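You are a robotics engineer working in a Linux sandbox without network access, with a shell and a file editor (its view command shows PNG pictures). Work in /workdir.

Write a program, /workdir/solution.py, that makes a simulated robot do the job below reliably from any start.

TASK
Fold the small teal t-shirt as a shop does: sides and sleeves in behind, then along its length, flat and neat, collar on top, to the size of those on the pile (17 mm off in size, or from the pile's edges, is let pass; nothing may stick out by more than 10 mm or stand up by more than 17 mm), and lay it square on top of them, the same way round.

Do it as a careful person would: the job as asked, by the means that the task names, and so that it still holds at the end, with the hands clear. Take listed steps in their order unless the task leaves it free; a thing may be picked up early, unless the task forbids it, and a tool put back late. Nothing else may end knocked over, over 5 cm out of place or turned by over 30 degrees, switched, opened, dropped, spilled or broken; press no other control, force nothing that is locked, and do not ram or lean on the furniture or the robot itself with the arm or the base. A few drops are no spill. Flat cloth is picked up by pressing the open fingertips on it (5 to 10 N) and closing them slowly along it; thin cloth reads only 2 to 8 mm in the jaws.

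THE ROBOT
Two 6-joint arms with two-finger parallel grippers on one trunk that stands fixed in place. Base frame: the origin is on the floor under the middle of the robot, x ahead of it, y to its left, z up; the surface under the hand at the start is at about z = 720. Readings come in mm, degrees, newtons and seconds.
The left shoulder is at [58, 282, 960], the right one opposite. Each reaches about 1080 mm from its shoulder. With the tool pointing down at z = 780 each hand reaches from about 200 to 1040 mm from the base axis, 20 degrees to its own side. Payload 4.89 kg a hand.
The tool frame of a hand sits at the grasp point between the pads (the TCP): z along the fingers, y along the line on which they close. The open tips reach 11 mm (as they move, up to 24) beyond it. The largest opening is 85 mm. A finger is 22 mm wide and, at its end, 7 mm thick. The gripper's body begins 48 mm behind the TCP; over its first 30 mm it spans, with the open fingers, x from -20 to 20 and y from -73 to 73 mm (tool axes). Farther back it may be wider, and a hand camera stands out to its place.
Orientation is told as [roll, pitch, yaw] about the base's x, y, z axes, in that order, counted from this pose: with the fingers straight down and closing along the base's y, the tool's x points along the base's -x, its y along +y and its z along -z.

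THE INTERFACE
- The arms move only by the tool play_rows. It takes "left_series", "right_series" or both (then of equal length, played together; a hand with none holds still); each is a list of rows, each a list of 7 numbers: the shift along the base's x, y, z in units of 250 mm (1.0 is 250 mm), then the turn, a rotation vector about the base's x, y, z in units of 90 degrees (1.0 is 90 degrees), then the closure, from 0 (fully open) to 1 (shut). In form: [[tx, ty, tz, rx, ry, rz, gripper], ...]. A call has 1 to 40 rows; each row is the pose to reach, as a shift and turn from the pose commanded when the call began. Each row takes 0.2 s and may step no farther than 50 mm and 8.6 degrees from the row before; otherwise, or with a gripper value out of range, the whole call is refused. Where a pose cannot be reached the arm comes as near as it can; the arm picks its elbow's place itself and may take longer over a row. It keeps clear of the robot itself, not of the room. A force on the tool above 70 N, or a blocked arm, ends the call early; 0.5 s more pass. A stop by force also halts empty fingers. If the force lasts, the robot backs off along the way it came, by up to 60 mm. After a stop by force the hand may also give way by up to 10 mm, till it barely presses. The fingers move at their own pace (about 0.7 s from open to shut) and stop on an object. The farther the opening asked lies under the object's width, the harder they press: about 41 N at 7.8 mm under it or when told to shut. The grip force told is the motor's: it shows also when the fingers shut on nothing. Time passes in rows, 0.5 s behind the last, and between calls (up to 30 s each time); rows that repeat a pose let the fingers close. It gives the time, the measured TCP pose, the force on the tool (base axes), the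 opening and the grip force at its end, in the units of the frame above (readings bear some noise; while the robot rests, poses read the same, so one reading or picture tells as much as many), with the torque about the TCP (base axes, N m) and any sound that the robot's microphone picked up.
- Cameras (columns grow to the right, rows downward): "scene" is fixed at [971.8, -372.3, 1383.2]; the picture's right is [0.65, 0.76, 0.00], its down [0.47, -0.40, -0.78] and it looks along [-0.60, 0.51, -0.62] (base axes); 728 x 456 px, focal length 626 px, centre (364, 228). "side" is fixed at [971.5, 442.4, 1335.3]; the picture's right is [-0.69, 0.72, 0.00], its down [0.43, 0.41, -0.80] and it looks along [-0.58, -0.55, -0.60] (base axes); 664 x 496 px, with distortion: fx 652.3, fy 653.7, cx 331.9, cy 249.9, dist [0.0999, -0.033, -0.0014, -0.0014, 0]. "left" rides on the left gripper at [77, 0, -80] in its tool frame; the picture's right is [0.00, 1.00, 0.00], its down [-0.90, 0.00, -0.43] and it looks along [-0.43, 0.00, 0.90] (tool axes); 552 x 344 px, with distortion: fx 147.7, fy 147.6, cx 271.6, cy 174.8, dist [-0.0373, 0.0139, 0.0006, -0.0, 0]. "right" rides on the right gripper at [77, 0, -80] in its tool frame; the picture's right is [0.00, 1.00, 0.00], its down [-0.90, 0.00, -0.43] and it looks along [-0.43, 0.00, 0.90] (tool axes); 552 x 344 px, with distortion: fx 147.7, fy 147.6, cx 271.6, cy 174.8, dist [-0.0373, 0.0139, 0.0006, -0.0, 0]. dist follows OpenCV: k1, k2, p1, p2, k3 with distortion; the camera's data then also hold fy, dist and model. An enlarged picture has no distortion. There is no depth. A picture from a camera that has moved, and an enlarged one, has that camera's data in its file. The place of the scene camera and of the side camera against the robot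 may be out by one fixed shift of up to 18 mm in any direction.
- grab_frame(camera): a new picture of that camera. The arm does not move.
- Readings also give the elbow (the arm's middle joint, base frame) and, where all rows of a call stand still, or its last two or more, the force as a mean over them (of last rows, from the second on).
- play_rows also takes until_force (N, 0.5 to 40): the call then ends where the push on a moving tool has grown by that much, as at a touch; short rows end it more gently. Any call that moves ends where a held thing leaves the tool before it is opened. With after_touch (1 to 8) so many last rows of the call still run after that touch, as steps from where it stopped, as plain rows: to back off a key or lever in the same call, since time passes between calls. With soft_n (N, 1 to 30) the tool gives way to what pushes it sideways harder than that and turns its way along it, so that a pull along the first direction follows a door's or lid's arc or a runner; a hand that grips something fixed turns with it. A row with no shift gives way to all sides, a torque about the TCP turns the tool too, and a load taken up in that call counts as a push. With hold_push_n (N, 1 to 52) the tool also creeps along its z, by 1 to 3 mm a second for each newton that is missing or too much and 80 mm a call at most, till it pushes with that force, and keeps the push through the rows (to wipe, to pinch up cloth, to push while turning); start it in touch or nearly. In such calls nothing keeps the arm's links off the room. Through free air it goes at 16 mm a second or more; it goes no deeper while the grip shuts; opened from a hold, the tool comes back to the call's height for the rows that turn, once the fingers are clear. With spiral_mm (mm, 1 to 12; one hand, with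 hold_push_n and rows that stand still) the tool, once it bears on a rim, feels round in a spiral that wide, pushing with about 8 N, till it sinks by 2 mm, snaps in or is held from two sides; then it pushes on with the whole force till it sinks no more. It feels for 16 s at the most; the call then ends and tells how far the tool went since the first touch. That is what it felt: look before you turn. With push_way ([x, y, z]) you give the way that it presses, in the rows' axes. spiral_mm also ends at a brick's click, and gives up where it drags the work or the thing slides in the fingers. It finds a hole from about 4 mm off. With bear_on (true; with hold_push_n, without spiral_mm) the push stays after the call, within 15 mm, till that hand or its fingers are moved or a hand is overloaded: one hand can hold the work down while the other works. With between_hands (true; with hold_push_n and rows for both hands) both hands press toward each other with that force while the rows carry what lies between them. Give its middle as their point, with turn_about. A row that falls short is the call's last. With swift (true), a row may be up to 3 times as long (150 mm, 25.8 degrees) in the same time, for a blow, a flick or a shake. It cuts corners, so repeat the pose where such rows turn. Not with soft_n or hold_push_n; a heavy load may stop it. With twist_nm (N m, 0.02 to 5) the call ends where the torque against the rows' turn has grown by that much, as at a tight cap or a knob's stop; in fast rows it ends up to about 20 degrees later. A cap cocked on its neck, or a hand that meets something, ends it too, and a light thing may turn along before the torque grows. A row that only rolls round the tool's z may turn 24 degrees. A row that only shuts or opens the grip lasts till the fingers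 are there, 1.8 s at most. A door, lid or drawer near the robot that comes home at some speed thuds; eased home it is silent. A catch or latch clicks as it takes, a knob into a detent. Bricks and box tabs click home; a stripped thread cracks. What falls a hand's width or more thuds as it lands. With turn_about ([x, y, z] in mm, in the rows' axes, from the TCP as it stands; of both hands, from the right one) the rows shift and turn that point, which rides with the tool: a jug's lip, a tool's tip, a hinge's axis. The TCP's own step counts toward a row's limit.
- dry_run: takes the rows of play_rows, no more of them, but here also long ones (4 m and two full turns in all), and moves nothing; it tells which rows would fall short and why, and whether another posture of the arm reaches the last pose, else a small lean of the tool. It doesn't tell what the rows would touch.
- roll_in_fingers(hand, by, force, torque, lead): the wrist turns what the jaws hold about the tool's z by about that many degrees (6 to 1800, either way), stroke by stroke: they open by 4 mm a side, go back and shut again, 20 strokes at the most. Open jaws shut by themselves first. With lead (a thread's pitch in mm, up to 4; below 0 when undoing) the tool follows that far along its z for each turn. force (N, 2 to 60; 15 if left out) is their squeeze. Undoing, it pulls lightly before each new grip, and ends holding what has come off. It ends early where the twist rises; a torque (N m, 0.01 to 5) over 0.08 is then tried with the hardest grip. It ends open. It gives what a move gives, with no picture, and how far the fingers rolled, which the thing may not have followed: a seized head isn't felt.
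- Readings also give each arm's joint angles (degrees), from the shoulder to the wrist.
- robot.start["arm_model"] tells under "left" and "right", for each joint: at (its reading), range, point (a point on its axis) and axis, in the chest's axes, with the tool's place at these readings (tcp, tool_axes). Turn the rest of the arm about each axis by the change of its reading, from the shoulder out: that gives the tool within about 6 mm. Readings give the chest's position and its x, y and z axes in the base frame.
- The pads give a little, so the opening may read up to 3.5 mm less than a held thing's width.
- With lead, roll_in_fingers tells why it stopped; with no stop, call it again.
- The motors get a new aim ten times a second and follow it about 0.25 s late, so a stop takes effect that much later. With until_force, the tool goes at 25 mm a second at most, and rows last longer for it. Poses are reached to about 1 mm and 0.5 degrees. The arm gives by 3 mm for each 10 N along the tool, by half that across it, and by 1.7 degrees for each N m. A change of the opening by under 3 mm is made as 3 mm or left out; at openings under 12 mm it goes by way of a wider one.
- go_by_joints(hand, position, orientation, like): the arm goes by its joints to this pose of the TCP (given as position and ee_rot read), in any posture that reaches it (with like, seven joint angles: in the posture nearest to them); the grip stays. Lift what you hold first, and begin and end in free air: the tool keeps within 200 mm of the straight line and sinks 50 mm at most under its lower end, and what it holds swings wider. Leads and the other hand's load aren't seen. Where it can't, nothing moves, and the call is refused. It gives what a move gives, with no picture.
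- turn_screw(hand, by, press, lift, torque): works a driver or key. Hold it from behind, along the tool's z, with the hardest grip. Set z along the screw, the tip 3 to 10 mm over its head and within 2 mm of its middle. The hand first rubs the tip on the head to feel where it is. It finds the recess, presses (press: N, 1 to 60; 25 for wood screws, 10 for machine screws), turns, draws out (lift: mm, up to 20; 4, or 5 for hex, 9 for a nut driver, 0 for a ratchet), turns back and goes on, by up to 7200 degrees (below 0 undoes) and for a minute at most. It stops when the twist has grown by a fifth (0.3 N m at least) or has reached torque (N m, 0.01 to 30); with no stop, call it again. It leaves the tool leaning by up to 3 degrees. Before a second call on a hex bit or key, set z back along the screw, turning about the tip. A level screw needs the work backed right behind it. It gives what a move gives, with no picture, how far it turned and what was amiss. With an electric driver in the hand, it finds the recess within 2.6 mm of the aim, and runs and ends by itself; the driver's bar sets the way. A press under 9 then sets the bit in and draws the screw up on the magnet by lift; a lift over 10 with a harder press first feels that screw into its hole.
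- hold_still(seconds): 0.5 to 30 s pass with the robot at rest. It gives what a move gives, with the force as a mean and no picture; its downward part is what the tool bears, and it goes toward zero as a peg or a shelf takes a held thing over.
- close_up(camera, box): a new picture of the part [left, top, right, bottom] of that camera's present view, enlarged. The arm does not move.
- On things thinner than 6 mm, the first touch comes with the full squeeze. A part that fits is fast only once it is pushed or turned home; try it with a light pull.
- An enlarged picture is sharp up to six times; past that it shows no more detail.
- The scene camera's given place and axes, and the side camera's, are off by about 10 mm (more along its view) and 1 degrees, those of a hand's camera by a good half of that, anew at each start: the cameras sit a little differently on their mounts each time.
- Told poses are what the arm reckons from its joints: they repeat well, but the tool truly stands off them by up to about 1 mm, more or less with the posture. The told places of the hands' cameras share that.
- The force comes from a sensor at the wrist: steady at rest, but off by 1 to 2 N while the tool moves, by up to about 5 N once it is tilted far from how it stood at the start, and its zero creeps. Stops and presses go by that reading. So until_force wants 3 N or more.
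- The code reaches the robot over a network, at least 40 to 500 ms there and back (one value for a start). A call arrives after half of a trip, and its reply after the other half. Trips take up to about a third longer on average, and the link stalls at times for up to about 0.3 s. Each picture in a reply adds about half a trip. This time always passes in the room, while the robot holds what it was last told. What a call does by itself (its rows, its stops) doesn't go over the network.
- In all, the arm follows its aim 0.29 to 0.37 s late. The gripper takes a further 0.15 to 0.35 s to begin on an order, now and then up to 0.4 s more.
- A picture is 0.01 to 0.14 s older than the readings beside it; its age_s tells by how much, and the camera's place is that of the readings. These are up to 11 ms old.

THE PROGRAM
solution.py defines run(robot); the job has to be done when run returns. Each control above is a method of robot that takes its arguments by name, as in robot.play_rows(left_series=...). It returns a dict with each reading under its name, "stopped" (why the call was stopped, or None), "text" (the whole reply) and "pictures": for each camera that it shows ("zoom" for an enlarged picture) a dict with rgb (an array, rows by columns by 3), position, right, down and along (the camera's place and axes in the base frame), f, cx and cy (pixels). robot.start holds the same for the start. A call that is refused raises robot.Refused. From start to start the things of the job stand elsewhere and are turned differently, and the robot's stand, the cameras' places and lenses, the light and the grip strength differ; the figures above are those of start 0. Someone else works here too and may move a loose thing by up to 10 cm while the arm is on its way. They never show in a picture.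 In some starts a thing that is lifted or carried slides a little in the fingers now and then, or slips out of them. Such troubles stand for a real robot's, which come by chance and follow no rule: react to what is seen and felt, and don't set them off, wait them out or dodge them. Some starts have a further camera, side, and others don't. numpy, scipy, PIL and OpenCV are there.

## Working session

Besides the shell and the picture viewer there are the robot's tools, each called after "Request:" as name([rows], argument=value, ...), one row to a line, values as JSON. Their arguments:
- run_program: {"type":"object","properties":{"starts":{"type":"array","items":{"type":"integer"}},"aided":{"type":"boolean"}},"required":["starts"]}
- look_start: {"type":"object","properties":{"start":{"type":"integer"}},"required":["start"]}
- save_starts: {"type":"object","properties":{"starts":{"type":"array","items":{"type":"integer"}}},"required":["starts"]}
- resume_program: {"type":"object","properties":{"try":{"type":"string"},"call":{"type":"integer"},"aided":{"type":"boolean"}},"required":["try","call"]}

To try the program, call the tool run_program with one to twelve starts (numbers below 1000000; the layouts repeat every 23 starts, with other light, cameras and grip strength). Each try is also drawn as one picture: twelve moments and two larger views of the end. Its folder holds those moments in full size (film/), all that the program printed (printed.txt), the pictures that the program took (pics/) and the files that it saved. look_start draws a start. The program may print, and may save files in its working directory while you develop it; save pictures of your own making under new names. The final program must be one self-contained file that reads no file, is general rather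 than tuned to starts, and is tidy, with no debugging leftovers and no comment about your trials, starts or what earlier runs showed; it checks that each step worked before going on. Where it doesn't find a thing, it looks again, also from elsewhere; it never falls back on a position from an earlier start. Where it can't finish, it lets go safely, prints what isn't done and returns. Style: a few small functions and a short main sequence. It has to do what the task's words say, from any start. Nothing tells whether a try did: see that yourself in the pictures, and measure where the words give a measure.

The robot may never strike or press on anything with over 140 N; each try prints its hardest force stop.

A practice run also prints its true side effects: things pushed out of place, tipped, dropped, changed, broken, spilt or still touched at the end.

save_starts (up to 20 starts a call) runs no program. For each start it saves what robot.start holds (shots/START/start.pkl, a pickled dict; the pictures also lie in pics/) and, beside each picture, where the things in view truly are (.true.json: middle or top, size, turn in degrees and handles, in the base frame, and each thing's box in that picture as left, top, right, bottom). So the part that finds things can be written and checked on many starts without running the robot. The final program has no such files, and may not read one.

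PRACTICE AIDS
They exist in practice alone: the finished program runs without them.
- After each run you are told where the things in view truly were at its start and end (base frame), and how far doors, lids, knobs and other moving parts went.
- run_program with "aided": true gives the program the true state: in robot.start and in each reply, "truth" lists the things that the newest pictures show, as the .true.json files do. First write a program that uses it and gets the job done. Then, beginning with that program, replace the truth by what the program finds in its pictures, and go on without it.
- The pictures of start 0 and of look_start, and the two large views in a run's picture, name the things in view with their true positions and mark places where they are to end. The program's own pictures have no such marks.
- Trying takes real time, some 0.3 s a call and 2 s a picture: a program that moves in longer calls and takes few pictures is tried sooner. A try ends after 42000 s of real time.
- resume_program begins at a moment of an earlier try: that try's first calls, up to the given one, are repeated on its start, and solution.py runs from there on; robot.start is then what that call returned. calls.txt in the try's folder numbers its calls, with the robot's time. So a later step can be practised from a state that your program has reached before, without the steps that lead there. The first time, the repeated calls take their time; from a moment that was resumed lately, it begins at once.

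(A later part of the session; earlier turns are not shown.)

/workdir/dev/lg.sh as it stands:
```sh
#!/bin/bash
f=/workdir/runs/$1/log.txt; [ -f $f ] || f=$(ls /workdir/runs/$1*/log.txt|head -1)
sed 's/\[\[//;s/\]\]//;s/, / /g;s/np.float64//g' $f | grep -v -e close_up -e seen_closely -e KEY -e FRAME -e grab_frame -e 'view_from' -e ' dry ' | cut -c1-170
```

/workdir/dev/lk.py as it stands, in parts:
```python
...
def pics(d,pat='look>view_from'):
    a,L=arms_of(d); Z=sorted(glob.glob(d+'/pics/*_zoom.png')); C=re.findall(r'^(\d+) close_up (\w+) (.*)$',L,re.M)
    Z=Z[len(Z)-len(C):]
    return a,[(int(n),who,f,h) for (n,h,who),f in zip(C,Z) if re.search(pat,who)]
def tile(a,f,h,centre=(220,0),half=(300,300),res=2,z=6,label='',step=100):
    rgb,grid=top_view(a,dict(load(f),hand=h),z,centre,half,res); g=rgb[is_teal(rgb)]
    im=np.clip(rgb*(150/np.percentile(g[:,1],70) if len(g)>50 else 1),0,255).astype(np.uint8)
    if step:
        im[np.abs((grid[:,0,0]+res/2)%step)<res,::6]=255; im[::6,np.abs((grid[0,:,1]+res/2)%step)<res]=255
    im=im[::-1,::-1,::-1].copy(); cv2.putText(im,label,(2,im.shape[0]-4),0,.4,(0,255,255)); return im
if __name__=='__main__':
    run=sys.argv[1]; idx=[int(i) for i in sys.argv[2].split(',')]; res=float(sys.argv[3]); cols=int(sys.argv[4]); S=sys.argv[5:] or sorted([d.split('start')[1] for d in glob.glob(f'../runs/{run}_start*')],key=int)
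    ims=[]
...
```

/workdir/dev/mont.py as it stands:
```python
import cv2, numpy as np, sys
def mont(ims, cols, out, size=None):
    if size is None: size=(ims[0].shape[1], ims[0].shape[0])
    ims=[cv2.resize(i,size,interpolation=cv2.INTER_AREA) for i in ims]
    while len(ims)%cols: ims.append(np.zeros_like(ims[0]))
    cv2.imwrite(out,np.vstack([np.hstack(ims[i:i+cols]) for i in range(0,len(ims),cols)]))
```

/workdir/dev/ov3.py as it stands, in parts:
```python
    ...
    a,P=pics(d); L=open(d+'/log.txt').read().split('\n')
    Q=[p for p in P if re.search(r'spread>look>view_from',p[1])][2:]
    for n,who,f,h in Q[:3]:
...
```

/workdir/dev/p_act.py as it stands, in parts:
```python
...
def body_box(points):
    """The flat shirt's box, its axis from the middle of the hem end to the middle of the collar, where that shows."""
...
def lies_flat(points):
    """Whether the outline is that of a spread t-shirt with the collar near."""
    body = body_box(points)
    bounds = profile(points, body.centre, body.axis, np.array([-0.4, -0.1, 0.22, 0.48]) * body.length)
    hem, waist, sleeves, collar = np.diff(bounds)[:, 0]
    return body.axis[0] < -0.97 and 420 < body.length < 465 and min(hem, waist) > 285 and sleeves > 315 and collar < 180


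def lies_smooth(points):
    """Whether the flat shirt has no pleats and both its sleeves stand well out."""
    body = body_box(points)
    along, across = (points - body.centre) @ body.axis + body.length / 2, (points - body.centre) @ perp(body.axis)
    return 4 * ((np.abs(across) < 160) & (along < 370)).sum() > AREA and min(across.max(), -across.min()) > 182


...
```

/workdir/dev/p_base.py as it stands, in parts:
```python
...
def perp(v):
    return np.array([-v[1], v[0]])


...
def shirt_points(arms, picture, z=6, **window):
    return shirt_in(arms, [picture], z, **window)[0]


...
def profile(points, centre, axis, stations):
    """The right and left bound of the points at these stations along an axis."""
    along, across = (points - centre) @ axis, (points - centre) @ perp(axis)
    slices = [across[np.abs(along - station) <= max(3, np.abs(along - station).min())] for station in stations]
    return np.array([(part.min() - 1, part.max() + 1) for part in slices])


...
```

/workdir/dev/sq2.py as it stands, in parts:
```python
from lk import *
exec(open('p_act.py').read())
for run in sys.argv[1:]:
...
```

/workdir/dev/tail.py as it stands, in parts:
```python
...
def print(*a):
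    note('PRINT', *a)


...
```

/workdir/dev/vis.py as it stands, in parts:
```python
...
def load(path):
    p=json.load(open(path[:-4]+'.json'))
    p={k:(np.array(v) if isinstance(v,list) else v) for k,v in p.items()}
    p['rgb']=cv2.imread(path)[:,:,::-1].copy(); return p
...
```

View /workdir/dev/v.png

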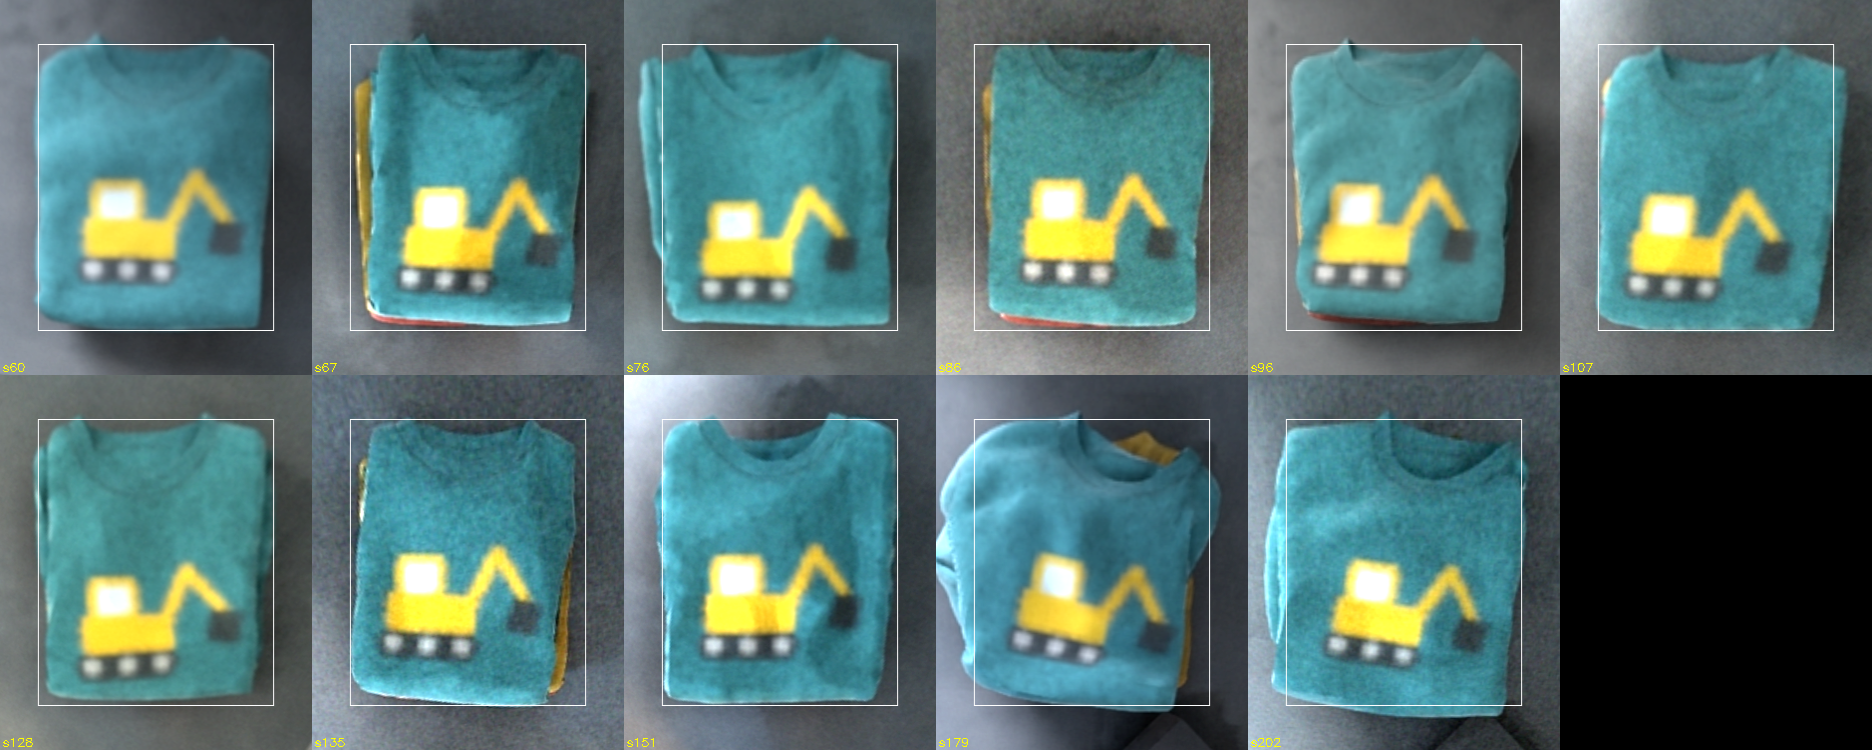

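```bash
cd /workdir/dev; cat > rs.py <<'E'
from lk import *
ims=[]
for d in sys.argv[1:]:
    a,P=pics('../runs/'+d)
    ims+=[tile(a,p[2],p[3],res=2.2,label=f'{d[-4:]} #{p[0]}') for p in P]
mont(ims,7,'v.png',(272,272))
E
python3 rs.py 026_start101 026_start76; ./lg.sh 026_start101 | sed -n '/turn_by_hem/,$p' | grep -v -e touch_down -e approach| cut -c1-165 | head -120; for d in ../runs/026_*; do grep -o '\[[0-9]*s t' $d/log.txt | tail -1; done | tr '\n' ' '
```

```text
      T 139 -139 4] [163 178 9] [334 225 1] [408 -193 1 neck [293 -24 2] open 0.66 top 749.0
47 [2478s t=107.6] fold>spread>turn_by_hem>pinch l[141 -121 16 -95 5 0] F[-0.2 -0.2 0.1] w2.6  
      T 139 -136 25] [158 180 9] [337 225 2] [405 -194 1 neck [289 -26 2] open 0.66 top 752.0
48 [2584s t=111.3] fold>spread>turn_by_hem l[391 139 120 -10 0 -15] F[0.1 -0.9 -0.1] w2.6  
      T 405 139 129] [159 170 10] [337 225 2] [411 -164 18 neck [287 -23 2] open 0.4 top 854.0
      T 404 139 129] [159 170 9] [337 225 2] [411 -165 18 neck [287 -23 2] open 0.4 top 854.0
      T 404 139 129] [159 170 9] [337 225 2] [411 -164 18 neck [287 -23 2] open 0.4 top 854.0
      T 404 139 129] [159 170 9] [337 225 2] [411 -165 18 neck [287 -23 2] open 0.4 top 854.0
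      T 404 139 129] [159 170 9] [337 225 2] [411 -164 18 neck [287 -23 2] open 0.4 top 854.0
      T 404 139 129] [161 167 13] [337 225 2] [411 -164 18 neck [287 -23 2] open 0.4 top 855.0
54 [3087s t=122.9] fold>spread>turn_by_hem>pinch r[170 164 16 -124 24 40] F[0.2 0.6 2.1] w2.9  
      T 404 139 129] [170 164 24] [337 227 1] [412 -162 18 neck [286 -21 2] open 0.4 top 855.0
55 [3340s t=131.4] fold>spread>turn_by_hem l[280 267 450 90 0 0] F[-0.2 -0.4 0.1] w2.6 r[280 36 450 90 41 40] F[-0.5 1.4 2.2] w1.9  
      T 280 281 459] [284 36 457] [316 78 109] [245 301 100 neck [283 125 35] open 0.16 top 1185.0
56 [3399s t=134.1] turn_by_hem>lay_out>hang_and_lay l[0 40 450 90 0 0] F[0.1 -0.8 0.3] w2.6 r[0 -221 449 90 0 0] F[-0.5 0.0 0.1] w1.9  
      T -1 54 458] [5 -219 448] [32 -232 87] [-81 60 105 neck [-42 -92 30] open 0.14 top 1185.0
57 [3481s t=136.6] fold>spread>turn_by_hem>lay_out>hang_and_lay l[1 59 450 90 0 0] F[0.0 -3.5 0.2] w2.6 r[0 -240 449 90 0 0] F[-1.0 2.7 -0.5] w1.9 stopped in row 9 (
      T 0 73 458] [5 -237 447] [46 -198 89] [29 79 102 neck [-21 -88 32] open 0.1 top 1182.0
      T 0 73 458] [6 -237 447] [51 -202 89] [25 81 101 neck [-17 -88 31] open 0.11 top 1182.0
59 [3715s t=142.1] turn_by_hem>lay_out>hang_and_lay l[389 56 8 90 -10 0] F[-0.3 -1.9 -0.3] w2.6 r[388 -237 9 90 8 13] F[-0.9 2.3 2.3] w2.6  
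      T 390 70 17] [395 -234 9] [28 -238 2] [55 114 16 neck [-16 -107 -12] open 0.88 top 744.0
60 [3778s t=145.2] fold>spread>turn_by_hem>lay_out>let_go l[423 57 158 90 1 -2] F[0.2 -0.7 0.3] w32.3 r[423 -237 158 90 18 17] F[0.2 0.1 1.1] w32.3  
      T 409 44 4] [397 -227 2] [28 -238 2] [68 114 16 neck [-16 -106 -9] open 0.88 top 744.0
   = lies_flat True
   = lies_smooth False
   = hem_corners {'left': ([408.  40.]) 'right': ([ 406. -236.])}
      T 408 44 6] [396 -230 1] [28 -238 2] [68 114 16 neck [-16 -106 -9] open 0.88 top 744.0
      T 409 44 6] [396 -230 1] [28 -238 2] [68 114 16 neck [-16 -106 -9] open 0.88 top 744.0
68 [3943s t=161.8] fold>spread>lay_by_hem>pinch l[402 24 15 -90 -5 0] F[-0.3 -0.3 -0.8] w2.9 r[402 -214 17 75 5 35] F[0.0 -0.9 3.9] w1.9  
      T 403 37 24] [404 -236 4] [31 -231 2] [82 121 16 neck [-11 -96 0] open 0.89 top 751.0
69 [4063s t=166.7] lay_by_hem>lay_out>hang_and_lay l[-1 39 450 -90 0 0] F[-0.3 -1.9 -0.3] w2.9 r[0 -220 450 90 0 0] F[-0.4 1.2 -0.4] w1.6  
      T -1 53 459] [26 -233 454] [5 -260 87] [0 86 107 neck [12 -105 40] open 0.11 top 1186.0
70 [4099s t=168.5] fold>spread>lay_by_hem>lay_out>hang_and_lay l[-1 47 450 -90 0 0] F[-0.2 -4.0 -0.2] w2.9 r[0 -227 451 90 0 0] F[-0.1 2.4 -0.4] w1.9 stopped in row 
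      T -1 61 459] [27 -242 457] [-7 -255 91] [-11 76 108 neck [-4 -107 46] open 0.11 top 1186.0
      T -1 61 459] [26 -239 458] [1 -258 92] [-3 80 109 neck [-5 -107 45] open 0.11 top 1186.0
72 [4262s t=174.2] lay_by_hem>lay_out>hang_and_lay l[390 46 8 -90 -10 0] F[-0.3 -2.6 0.5] w2.9 r[389 -225 9 90 9 13] F[-0.2 2.5 3.1] w1.6  
      T 392 59 18] [394 -236 1] [30 -272 4] [45 54 10 neck [-15 -105 -2] open 0.84 top 744.0
73 [4379s t=178.3] fold>spread>lay_by_hem>lay_out>let_go l[424 45 158 -90 1 -1] F[0.0 -0.6 -0.1] w31.7 r[424 -225 157 90 18 18] F[0.1 0.5 0.9] w31.7  
      T 409 34 7] [394 -234 2] [29 -273 3] [53 54 10 neck [-13 -105 -2] open 0.86 top 742.0
   = lies_flat True
   = lies_smooth False
   = hem_corners {'left': ([414.  32.]) 'right': ([ 412. -250.])}
      T 408 33 6] [394 -234 1] [29 -273 3] [53 54 10 neck [-13 -105 -2] open 0.86 top 743.0
      T 409 33 6] [394 -234 1] [29 -273 3] [53 54 10 neck [-13 -105 -2] open 0.86 top 743.0
81 [4626s t=195.0] fold>spread>lay_by_hem>pinch l[407 17 14 -90 -5 0] F[-0.4 -0.4 -0.3] w3.2 r[406 -230 15 60 8 24] F[-0.3 0.3 1.5] w2.6  
      T 407 34 22] [407 -241 5] [40 -275 4] [64 52 11 neck [-1 -107 2] open 0.85 top 754.0
82 [4814s t=198.9] lay_by_hem>lay_out>hang_and_lay l[-1 40 449 -90 0 0] F[-0.1 -3.1 -0.4] w3.2 r[-1 -221 449 90 0 0] F[-0.2 2.4 -0.5] w2.6  
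      T -1 57 457] [9 -224 450] [-40 -266 94] [-38 56 102 neck [-24 -115 47] open 0.15 top 1191.0
83 [4886s t=200.5] fold>spread>lay_by_hem>lay_out>hang_and_lay l[0 46 449 -90 0 0] F[-0.2 -4.8 -0.1] w3.2 r[-1 -225 449 90 0 0] F[0.1 3.9 -0.6] w2.6 stopped in row 5
      T 0 63 457] [9 -229 450] [-10 -263 94] [-11 58 105 neck [10 -110 51] open 0.11 top 1191.0
      T 0 63 457] [9 -229 450] [1 -266 94] [-5 58 104 neck [13 -110 51] open 0.11 top 1191.0
85 [5122s t=206.2] lay_by_hem>lay_out>hang_and_lay l[390 43 10 -90 -10 0] F[-0.6 -3.3 -0.5] w3.2 r[389 -223 9 90 9 14] F[-0.2 2.8 2.1] w2.6  
      T 391 60 17] [398 -244 1] [38 -273 2] [53 66 13 neck [-9 -112 1] open 0.83 top 749.0
86 [5222s t=209.6] fold>spread>lay_by_hem>lay_out>let_go l[424 44 159 -90 1 -2] F[0.1 -0.4 0.2] w32.0 r[424 -224 159 90 19 18] F[-0.1 0.8 1.4] w32.3  
      T 407 30 2] [397 -243 2] [37 -274 1] [64 66 13 neck [-8 -111 1] open 0.85 top 746.0
   = lies_flat False
PRINT Beginning anew: the shirt does not lie flat
89 [5261s t=219.8] fold>withdraw l[250 386 301 0 0 -3] F[0.2 -1.0 0.3] w85.1 r[250 -386 300 0 0 -3] F[0.0 -0.5 -0.2] w85.1  
   = hem_place (390 -90)
      T 408 30 2] [397 -243 2] [38 -272 0] [64 66 13 neck [-8 -111 2] open 0.85 top 746.0
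      T 408 30 3] [397 -243 2] [38 -272 0] [64 66 13 neck [-8 -111 2] open 0.85 top 746.0
98 [5610s t=239.8] fold>spread>open_up>take_heap>pinch l[392 11 13 -137 -6 -6] F[-0.2 -0.7 -0.5] w3.5 r[62 -281 15 43 6 5] F[0.4 0.4 -0.1] w6.4  
      T 412 30 23] [400 -235 2] [50 -285 6] [73 61 13 neck [3 -119 2] open 0.79 top 757.0
99 [5812s t=243.9] spread>open_up>hang_and_lay l[0 220 451 -90 0 0] F[0.2 -0.8 -0.7] w3.5 r[0 -221 450 90 0 0] F[0.0 -0.3 -0.4] w6.4  
      T -1 246 463] [31 47 238] [-2 -233 438] [-11 56 169 neck [-21 -158 290] open 0.18 top 1191.0
100 [5956s t=247.1] fold>spread>open_up>hang_and_lay l[0 249 450 -90 0 0] F[-0.3 -2.5 -0.1] w3.5 r[0 -250 450 90 0 0] F[0.6 2.1 -0.5] w6.4 stopped in row 13 (right h
      T 0 275 462] [21 43 271] [-4 -262 439] [-8 57 198 neck [-9 -160 309] open 0.13 top 1190.0
      T 0 275 462] [21 43 270] [-4 -262 438] [-9 57 198 neck [-9 -160 308] open 0.13 top 1190.0
102 [6268s t=252.9] spread>open_up>hang_and_lay l[400 247 8 -90 -8 1] F[-0.9 -1.9 -0.3] w3.5 r[400 -248 9 90 9 13] F[-0.2 2.4 1.0] w6.1  
      T 401 273 21] [217 38 1] [388 -258 1] [143 67 9 neck [256 -160 2] open 0.54 top 756.0
103 [6412s t=255.6] fold>spread>open_up>let_go l[434 248 78 -90 0 2] F[-0.3 0.0 -0.3] w43.5  
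      T 422 240 8] [220 28 1] [388 -258 1] [149 64 9 neck [249 -172 2] open 0.57 top 753.0
   = hem_corners None
      T 422 240 8] [220 28 1] [389 -258 1] [149 64 9 neck [249 -172 2] open 0.57 top 753.0
      T 422 240 8] [220 28 1] [389 -257 1] [149 64 9 neck [249 -172 2] open 0.56 top 753.0
109 [7153s t=271.3] fold>spread>open_up>pinch l[359 156 16 0 0 0] F[-0.2 -0.2 -0.2] w2.6  
      T 404 245 7] [222 38 1] [389 -257 1] [149 71 9 neck [253 -161 2] open 0.57 top 752.0
110 [7297s t=275.1] open_up>lay_out>hang_and_lay l[-1 185 450 -90 0 0] F[-0.6 -0.5 -0.4] w2.6 r[1 -185 450 90 0 0] F[-0.1 -0.2 -0.5] w6.1  
      T 50 214 384] [-26 19 184] [-4 -198 436] [-36 133 206 neck [-30 -109 295] open 0.18 top 1189.0
111 [7452s t=279.9] fold>spread>open_up>lay_out>hang_and_lay l[0 238 450 -90 0 0] F[0.0 -0.5 0.5] w1.3 r[0 -237 450 90 0 0] F[0.0 -0.8 -0.9] w6.1 stopped in row 21 (
      T 51 -369 29] [26 -436 222] [-8 -250 438] [-39 -426 114 neck [26 -328 338] open 0.15 top 1189.0
      T 32 -452 67] [53 -424 217] [-7 -250 437] [-51 -443 131 neck [36 -312 327] open 0.18 top 1189.0
113 [7674s t=285.9] open_up>lay_out>hang_and_lay l[400 234 9 -90 -9 0] F[-0.6 -0.2 -0.1] w0.0 r[400 -235 9 90 11 13] F[-0.6 0.3 1.2] w6.1  
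      T -32 -220 -33] [87 -250 2] [389 -247 1] [13 -253 19 neck [261 -298 2] open 0.43 top 751.0
PRINT Beginning anew: the shirt slipped from the fingers
114 [7734s t=287.8] fold>withdraw l[400 233 8 -90 -9 0] F[-0.6 -0.3 0.1] w40.0 r[400 -235 9 90 11 13] F[-0.2 0.4 0.9] w40.0  
      T -32 -220 -33] [86 -250 2] [375 -246 1] [13 -253 19 neck [261 -298 2] open 0.43 top 754.0
115 [7777s t=292.1] fold>withdraw l[250 384 300 0 0 -3] F[-0.4 -0.3 0.5] w84.8 r[250 -385 301 0 0 -3] F[-0.2 0.0 -0.3] w85.1  
      T -32 -220 -33] [86 -250 2] [396 -248 4] [13 -253 19 neck [261 -298 2] open 0.44 top 749.0
   = hem_place (390 -90)
      T -39 -220 -27] [86 -250 2] [399 -252 5] [14 -250 5 neck [261 -298 2] open 0.44 top 746.0
      T -39 -220 -27] [86 -250 2] [399 -252 5] [14 -250 4 neck [261 -298 2] open 0.44 top 746.0
127 [8105s t=320.8] fold>spread>open_up>take_heap>pinch l[-2 -218 14 -3 8 0] F[-0.6 0.1 0.0] w5.1 r[418 -231 16 178 24 -1] F[0.0 0.9 0.0] w3.5  
      T -31 -237 -3] [85 -249 1] [399 -232 17] [10 -236 16 neck [260 -301 2] open 0.41 top 757.0
128 [8208s t=325.4] spread>open_up>hang_and_lay l[0 209 450 -90 0 0] F[-0.2 -1.0 -0.5] w3.2 r[0 -210 450 90 0 0] F[0.0 0.1 -0.1] w3.5  
      T -24 233 439] [-11 65 230] [-5 -191 454] [-18 179 422 neck [-44 -73 372] open 0.22 top 1192.0
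129 [8264s t=328.6] fold>spread>open_up>hang_and_lay l[0 240 450 -90 0 0] F[-0.1 -3.0 -0.3] w3.2 r[0 -241 450 90 0 0] F[0.0 2.5 -0.2] w3.5 stopped in row 13 (right h
      T -16 270 433] [0 58 263] [-6 -222 454] [-25 167 408 neck [-23 -95 391] open 0.2 top 1193.0
      T -16 270 433] [4 57 263] [-6 -222 454] [-26 167 408 neck [-23 -95 391] open 0.21 top 1193.0
131 [8425s t=334.3] spread>open_up>hang_and_lay l[399 237 8 -90 -9 1] F[-1.1 -2.3 3.2] w3.2 r[399 -238 9 90 10 14] F[-0.2 2.8 1.1] w3.5  
      T 377 271 11] [212 56 11] [392 -221 19] [350 166 16 neck [335 -93 11] open 0.4 top 760.0
132 [8521s t=337.4] fold>spread>open_up>let_go l[434 238 78 -90 0 2] F[-0.1 0.2 -0.1] w44.8  
      T 388 246 2] [215 41 11] [392 -221 19] [355 148 15 neck [332 -108 11] open 0.4 top 761.0
      T 388 246 2] [215 41 11] [392 -222 19] [355 148 15 neck [332 -108 11] open 0.4 top 761.0
   = hem_corners {'left': ([218.  48.]) 'right': ([ 338. -220.])}
      T 388 246 2] [215 41 11] [392 -222 19] [354 147 10 neck [332 -108 11] open 0.4 top 761.0
138 [8865s t=348.7] fold>spread>open_up>pinch l[335 157 16 0 0 1] F[-0.3 -0.1 -0.6] w0.0 stopped in row 3 (left hand): the held thing left the tool;  
      T 395 248 2] [217 52 11] [392 -222 19] [358 149 17 neck [328 -103 11] open 0.4 top 761.0
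142 [9228s t=360.4] fold>spread>open_up>pinch l[324 143 16 0 0 0] F[-0.1 -1.2 -0.4] w1.9  
      T 399 253 2] [225 66 8] [392 -222 19] [364 147 27 neck [328 -97 13] open 0.4 top 761.0
143 [9361s t=364.3] open_up>lay_out>hang_and_lay l[0 185 450 -90 0 0] F[-0.3 -1.3 -0.7] w1.9 r[-1 -186 450 90 0 0] F[-0.2 0.2 -0.2] w3.5  
      T 49 222 335] [-22 153 349] [-8 -167 454] [-16 -36 107 neck [49 -97 350] open 0.17 top 1192.0
144 [9427s t=366.6] fold>spread>open_up>lay_out>hang_and_lay l[0 202 450 -90 0 0] F[-0.2 -2.4 -0.2] w1.9 r[-1 -202 451 90 0 0] F[-0.2 1.6 0.0] w3.5 stopped in row 8 
      T 36 239 332] [-24 147 362] [-7 -183 456] [42 -31 122 neck [57 -106 368] open 0.19 top 1193.0
      T 28 243 332] [-24 147 362] [-7 -183 456] [37 -30 122 neck [56 -107 368] open 0.19 top 1193.0
146 [9599s t=372.3] open_up>lay_out>hang_and_lay l[400 199 9 -90 -9 0] F[-1.0 -2.3 1.3] w1.9 r[400 -200 8 90 13 16] F[-0.5 2.3 1.6] w3.2  
      T 289 246 12] [314 142 10] [393 -184 19] [83 -57 7 neck [338 -112 2] open 0.56 top 760.0
147 [9674s t=375.7] fold>spread>open_up>lay_out>let_go l[434 200 159 -90 3 1] F[-0.1 -0.6 0.3] w32.0 r[434 -199 157 90 23 22] F[0.0 0.8 1.2] w32.3  
      T 301 236 12] [320 125 10] [360 -195 20] [84 -58 7 neck [338 -110 2] open 0.59 top 757.0
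   = hem_corners {'left': ([290. 224.]) 'right': ([ 82. -56.])}
[10014s t [8238s t [7992s t [7524s t [7927s t [7247s t [7214s t [7064s t [7196s t [6899s t [6619s t [7979s t 
```

View /workdir/dev/v.png

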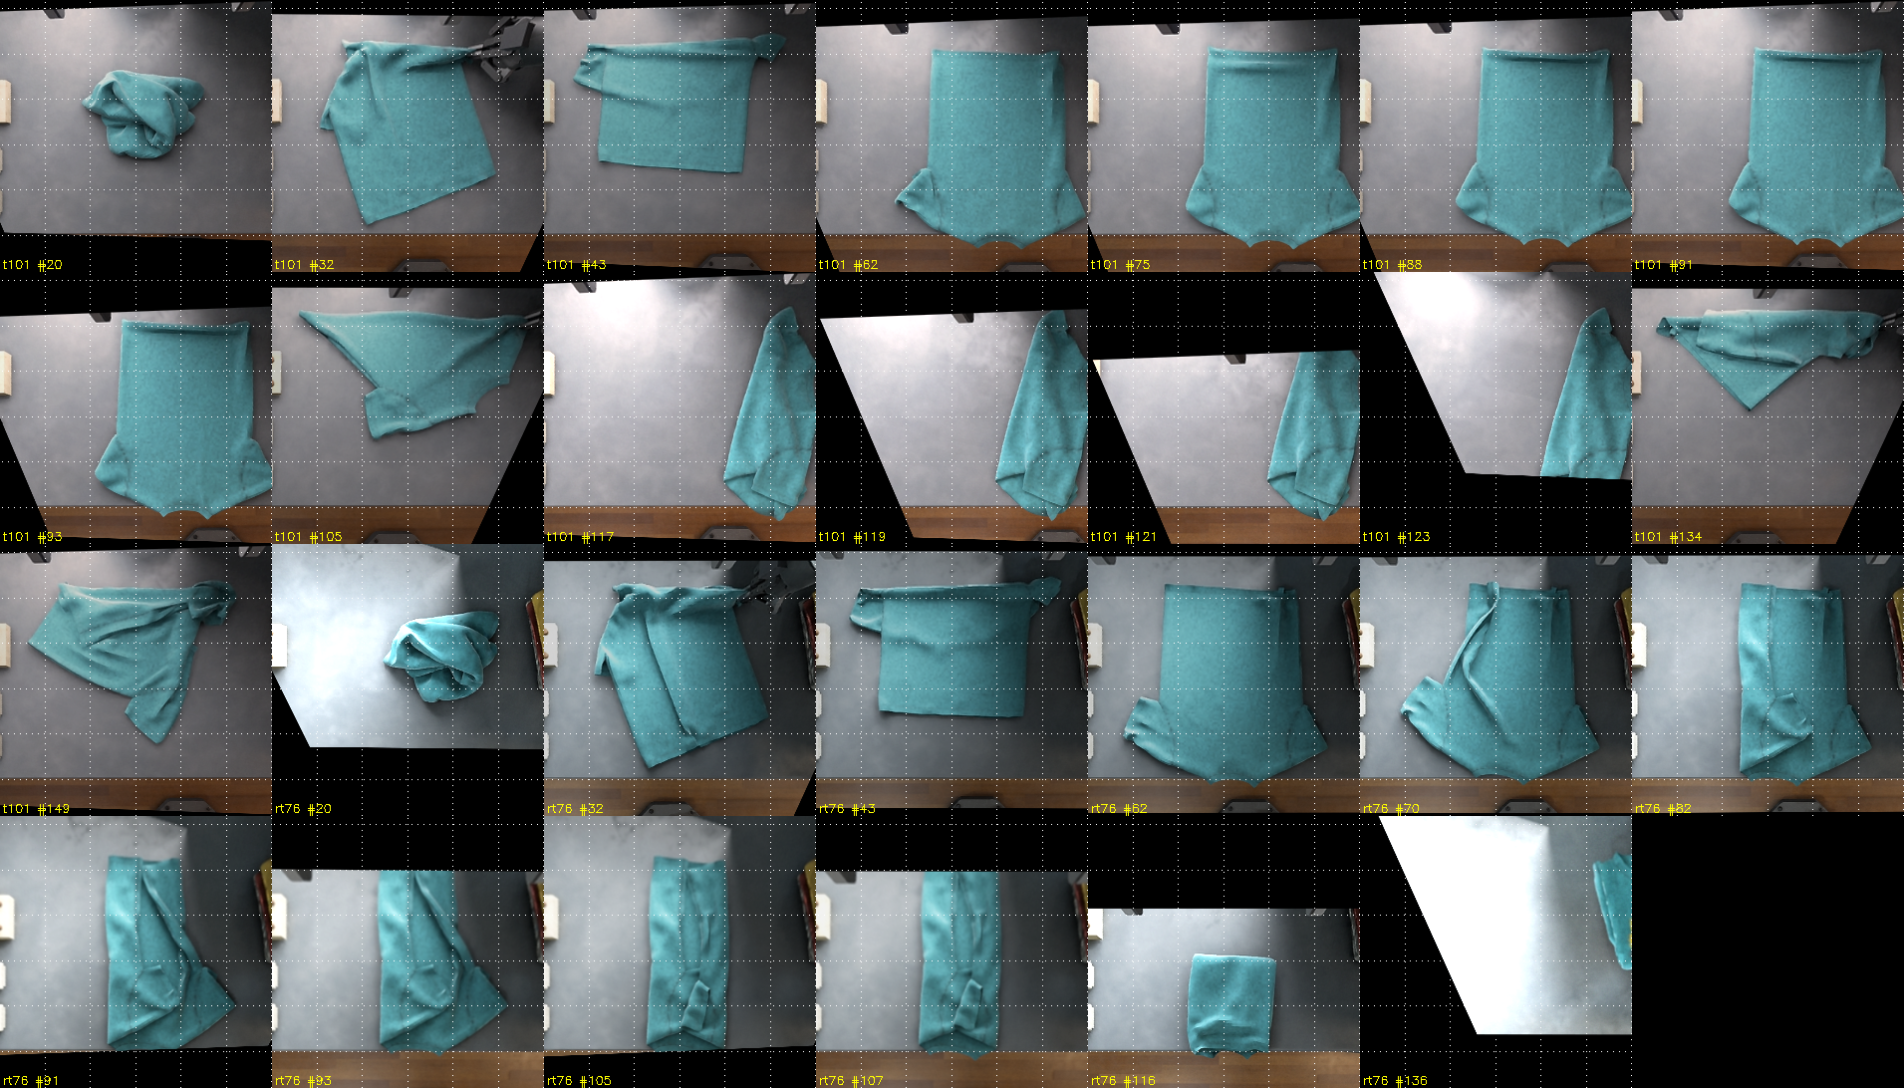

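```bash
cd /workdir/dev; cat > fl2.py <<'E'
from lk import *
exec(open('p_act.py').read())
for run in sys.argv[1:]:
  for d in sorted(glob.glob(f'../runs/{run}_start*')):
    a,P=pics(d,'spread>look')
    for p in P:
        points=shirt_points(a,dict(load(p[2]),hand=p[3])); body=body_box(points)
        bounds = profile(points, body.centre, body.axis, np.array([-0.4, -0.1, 0.22, 0.48]) * body.length); w=np.diff(bounds)[:,0]
        if p[0]<50 or body.length<390: continue
        along, across = (points - body.centre) @ body.axis + body.length / 2, (points - body.centre) @ perp(body.axis)
        print(d[8:].replace('_start',' '),p[0],'L %.0f'%body.length,w.round().astype(int),'area',4 * ((np.abs(across) < 160) & (along < 370)).sum()//100,'sl %.0f %.0f'%(-across.min(),across.max()),'FS'[0]*int(lies_flat(points))+'S'*int(lies_smooth(points)),end=' | ')
    print()
E
python3 fl2.py 026 025 024; ./lg.sh 026_start76 | sed -n '/= body/,/stack>let_go/p' | grep -v -e touch_down -e approach -e '^      T' | cut -c1-150
```

```text
026 101 62 L 439 [292 302 392 126] area 1109 sl 227 189 F | 026 101 75 L 441 [290 300 360 128] area 1097 sl 197 193 F | 026 101 88 L 439 [284 300 378  24] area 1096 sl 201 197  | 026 101 93 L 439 [282 300 376 108] area 1099 sl 203 197  | 026 101 119 L 463 [ 70 155 180  54] area 521 sl 113 95  | 026 101 121 L 424 [141 176 182   2] area 575 sl 99 98  | 026 101 149 L 468 [ 94 338 167   2] area 750 sl 134 268  | 
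026 107 61 L 438 [319 321 395 114] area 1167 sl 176 228 F | 026 107 73 L 435 [322 324 350 124] area 1157 sl 171 196 F | 026 107 85 L 438 [320 320 350 130] area 1158 sl 176 192 F | 
026 128 63 L 439 [304 313 467 138] area 1143 sl 244 236 FS | 
026 135 62 L 441 [319 316 442 120] area 1170 sl 220 239 FS | 
026 151 61 L 439 [296 302 380 116] area 1118 sl 214 176 F | 026 151 73 L 441 [320 314 376 138] area 1149 sl 215 177 F | 026 151 85 L 434 [318 310 366 146] area 1151 sl 204 181 F | 
026 179 62 L 439 [320 322 410  10] area 1171 sl 228 212 FS | 
026 202 61 L 439 [308 310 384   2] area 1118 sl 203 223 FS | 
026 60 61 L 443 [316 318 470 124] area 1171 sl 230 240 FS | 
026 67 62 L 447 [318 320 460 122] area 1165 sl 226 244 FS | 
026 76 62 L 445 [298 310 428 122] area 1119 sl 243 204 FS | 
026 86 61 L 446 [317 321 443 116] area 1160 sl 214 237 FS | 
026 96 62 L 437 [304 312 428 120] area 1145 sl 215 227 FS | 
025 105 62 L 439 [300 314 472 120] area 1138 sl 246 238 FS | 
025 112 62 L 439 [304 310 420 118] area 1132 sl 230 210 FS | 
025 133 62 L 439 [308 318 428   2] area 1156 sl 237 209 FS | 
025 156 61 L 439 [322 324 422   2] area 1170 sl 236 202 FS | 
025 52 64 L 441 [280 318 436 124] area 1146 sl 201 241 S | 025 52 77 L 444 [299 315 373 130] area 1140 sl 194 205 FS | 
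025 53 62 L 439 [310 320 442 114] area 1155 sl 242 238 FS | 
025 63 83 L 466 [ 50 215 296   6] area 669 sl 215 125  | 
025 73 62 L 443 [313 319 429 120] area 1167 sl 239 209 FS | 
025 78 62 L 439 [316 322 392 151] area 1145 sl 223 202 FS | 
025 80 62 L 444 [306 312 404 116] area 1132 sl 224 205 FS | 
025 82 62 L 441 [311 319 435 120] area 1144 sl 241 201 FS | 
025 84 62 L 445 [318 318 378 134] area 1158 sl 206 192 FS | 
024 110 63 L 439 [320 322 426   2] area 1145 sl 231 216 FS | 024 110 75 L 439 [318 316 376  10] area 1157 sl 197 209 FS | 024 110 87 L 439 [308 316 380  10] area 1147 sl 194 210 FS | 024 110 92 L 439 [314 316 380   8] area 1151 sl 196 210 FS | 
024 47 65 L 441 [318 320 398 126] area 1153 sl 214 213 FS | 
024 48 61 L 439 [311 313 403 126] area 1150 sl 212 209 FS | 
024 50 62 L 442 [312 318 396 132] area 1148 sl 222 206 FS | 
024 54 63 L 445 [316 318 396 126] area 1144 sl 216 207 FS | 

024 57 61 L 442 [318 318 390 124] area 1159 sl 204 210 FS | 
024 59 88 L 511 [103 209 247  48] area 676 sl 153 152  | 
024 61 61 L 441 [314 322 430 142] area 1159 sl 239 207 FS | 
024 65 62 L 447 [300 310 378 136] area 1120 sl 205 201 FS | 
024 87 62 L 439 [314 316 388   2] area 1166 sl 208 206 FS | 024 87 74 L 439 [312 310 374   6] area 1126 sl 192 204 FS | 024 87 86 L 439 [316 312 372  10] area 1151 sl 186 212 FS | 024 87 91 L 439 [316 310 372  12] area 1151 sl 185 211 FS | 
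024 89 62 L 439 [320 322 378 124] area 1155 sl 206 204 FS | 
   = body Box(centre=array([209.    -20.781]) axis=array([-1.    -0.021]) length=(445.0) width=(306.0)) left 81.6
66 [3381s t=153.6] fold_sides>fold_side>fold_side>fold_edge>pinch l[374 115 16 1 0 -2] F[0.3 0.2 -0.1] w2.3  
67 [3448s t=155.6] fold_side>fold_edge>turn_over l[373 4 16 1 4 24] F[0.0 2.1 -0.5] w2.3  
68 [3534s t=157.9] fold>fold_sides>fold_side>fold_side>let_go l[373 -31 86 2 8 22] F[-0.7 1.6 -0.2] w28.3  
74 [3705s t=168.6] fold_sides>fold_side>fold_side>fold_sleeve>pinch l[147 191 16 1 0 -3] F[0.3 -0.1 -0.4] w2.3  
75 [3775s t=171.2] fold_side>fold_sleeve>turn_over l[103 -53 24 1 0 0] F[0.0 0.4 -0.1] w2.3  
77 [3807s t=172.6] fold_side>fold_side>fold_sleeve l[103 -68 24 1 0 0] F[0.2 0.4 -0.5] w2.3  
79 [3873s t=175.1] fold_side>fold_side>fold_sleeve l[104 -75 24 1 -1 45] F[0.2 2.1 -0.7] w2.3  
80 [3913s t=177.2] fold>fold_sides>fold_side>fold_side>let_go l[104 -109 94 1 -1 45] F[0.2 2.6 -0.4] w28.3  
   = bounds [85 82 82 79 81 78]
   = body Box(centre=array([209.    -20.781]) axis=array([-1.    -0.021]) length=(445.0) width=(306.0)) right 81.0
87 [4034s t=190.5] fold_sides>fold_side>fold_side>fold_edge>pinch r[381 -149 14 1 5 3] F[-0.3 -0.1 -0.5] w2.1  
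88 [4151s t=195.5] fold_side>fold_edge>turn_over r[372 -35 16 1 27 -8] F[0.4 -1.1 0.4] w2.1  
89 [4198s t=197.9] fold>fold_sides>fold_side>fold_side>let_go r[372 -1 86 1 32 -5] F[0.4 -0.9 -0.7] w28.3  
97 [4408s t=211.2] fold_sides>fold_side>fold_side>fold_sleeve>pinch r[117 -195 16 2 0 3] F[0.1 -0.6 -0.9] w2.7  
98 [4511s t=213.2] fold_side>fold_sleeve>turn_over r[79 -33 24 2 0 0] F[0.2 -0.5 -0.2] w2.7  
100 [4584s t=214.7] fold_side>fold_side>fold_sleeve r[78 -18 24 1 0 0] F[0.9 -0.9 -0.1] w2.7  
102 [4720s t=217.0] fold_side>fold_side>fold_sleeve r[78 -18 24 1 2 -44] F[2.2 -1.2 1.0] w2.7  
103 [4803s t=219.5] fold>fold_sides>fold_side>fold_side>let_go r[77 16 94 1 7 -39] F[2.2 -1.5 0.3] w27.9  
   = bounds [79 81 81 85 89 88]
112 [5028s t=234.2] fold>fold_length>pinch l[409 25 16 -78 -3 -33] F[0.5 -2.0 0.1] w3.6 r[401 -74 15 72 6 46] F[-1.3 0.5 -0.6] w3.1  
113 [5233s t=237.9] fold>fold_length>turn_over l[29 34 26 -99 34 -11] F[0.2 -1.1 1.0] w3.1 r[24 -64 26 93 35 7] F[0.1 -0.3 -0.1] w2.7  
114 [5342s t=240.3] fold>fold_length>let_go l[-5 37 96 -99 34 -11] F[0.2 -0.5 0.3] w28.3 r[-10 -62 96 93 35 7] F[-0.2 -1.2 -0.2] w27.9  
   = look_at_pile Box(centre=([ 306.36 -355.12]) axis=([0.99 0.15]) length=(227.58393905138206) width=(188.5214974146387))
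   = hold 2 45 0 -14 66 0
   = packet Box(centre=array([ 95.2993527  -18.09575566]) axis=array([ 0.99858076 -0.05325844]) length=(219.53935494225442) width=(172.18423289316382)
   = hold 2 45 0 -14 66 0
121 [5610s t=261.0] stack>stack>lift_packet>pinch l[196 37 16 -93 -10 -14] F[-0.2 -1.4 0.1] w5.7 r[188 -88 16 87 -9 2] F[0.2 0.8 -0.2] w6.7  
122 [5800s t=264.1] stack>stack>lift_packet l[128 40 322 -93 -1 -14] F[0.0 -1.1 -0.7] w5.7 r[121 -85 322 87 0 2] F[0.2 0.4 -0.8] w6.7  
123 [6373s t=272.0] stack>stack l[212 -308 82 -87 46 -9] F[0.7 0.0 1.4] w5.2 r[231 -432 82 100 44 9] F[0.1 -0.5 -0.1] w6.3  
126 [6553s t=274.9] stack>stack>let_go l[178 -313 152 -87 46 -9] F[-0.4 0.1 0.7] w26.0 r[198 -437 152 100 44 9] F[-0.2 -1.2 -0.5] w26.5  
```

```bash
cd /workdir/dev; ./lg.sh 026_start76 | sed -n '/fold_length>pinch>touch/,/stack>let_go/p' | grep -e '^      T' -e 'stack' -e turn_over| cut -c1-120; python3 - <<'E'
from lk import *
ims=[]
for d in ['026_start76','025_start105','024_start65','026_start151','026_start128','026_start96']:
    a,P=pics('../runs/'+d)
    F=[p for p in P if 'spread>look' in p[1]][-1]; S=[p for p in P if 'fold_side>look' in p[1]]
    S=S[-2] if S[-1][0]-S[-2][0]==2 else S[-1]
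    K=[p for p in P if 'fold_length>look' in p[1]][0]
    y=shirt_points(a,dict(load(S[2]),hand=S[3]))[:,1].mean()
    ims+=[tile(a,F[2],F[3],(300,y),(170,170),1.1,label=d,step=0),tile(a,S[2],S[3],(300,y),(170,170),1.1,step=0),tile(a,K[2],K[3],(100,y),(170,170),1.1,step=0)]
mont(ims,6,'v.png',(309,309))
E
```

```text
      T 422 -9 14] [400 -23 14] [49 -38 21] [94 -85 12 neck [-1 -3 2] open 0.49 top 757.0
      T 413 -7 33] [402 -26 17] [53 -36 21] [98 -85 12 neck [2 -1 2] open 0.48 top 756.0
113 [5233s t=237.9] fold>fold_length>turn_over l[29 34 26 -99 34 -11] F[0.2 -1.1 1.0] w3.1 r[24 -64 26 93 35 7] F[0.1 -0
      T 16 9 30] [9 -51 6] [49 -31 9] [97 -84 10 neck [2 -1 2] open 0.25 top 764.0
      T -15 22 5] [9 -51 6] [50 -32 11] [97 -85 10 neck [2 -1 2] open 0.26 top 756.0
119 [5403s t=256.8] stack>stack>lift_packet>pinch>approach l[196 37 109 -93 -9 -13] F[0.2 -0.8 0.2] w40.7 r[188 -88 109 
120 [5457s t=258.7] stack>lift_packet>pinch>touch_down l[196 37 3 -93 -10 -14] F[-0.3 -1.3 9.9] w41.2 r[189 -88 2 87 -9 
      T -15 24 3] [9 -52 7] [51 -32 11] [97 -85 9 neck [2 -1 2] open 0.26 top 757.0
121 [5610s t=261.0] stack>stack>lift_packet>pinch l[196 37 16 -93 -10 -14] F[-0.2 -1.4 0.1] w5.7 r[188 -88 16 87 -9 2] F
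      T 1 29 4] [21 -53 7] [61 -34 11] [106 -87 8 neck [13 -2 2] open 0.24 top 757.0
122 [5800s t=264.1] stack>stack>lift_packet l[128 40 322 -93 -1 -14] F[0.0 -1.1 -0.7] w5.7 r[121 -85 322 87 0 2] F[0.2 0
      T 100 65 124] [106 -55 145] [106 -38 175] [122 -82 212 neck [122 -8 125] open 0.08 top 1063.0
123 [6373s t=272.0] stack>stack l[212 -308 82 -87 46 -9] F[0.7 0.0 1.4] w5.2 r[231 -432 82 100 44 9] F[0.1 -0.5 -0.1] w6
      T 395 -232 64] [395 -375 74] [368 -366 69] [345 -407 82 neck [414 -328 64] open 0.28 top 817.0
126 [6553s t=274.9] stack>stack>let_go l[178 -313 152 -87 46 -9] F[-0.4 0.1 0.7] w26.0 r[198 -437 152 100 44 9] F[-0.2 -
```

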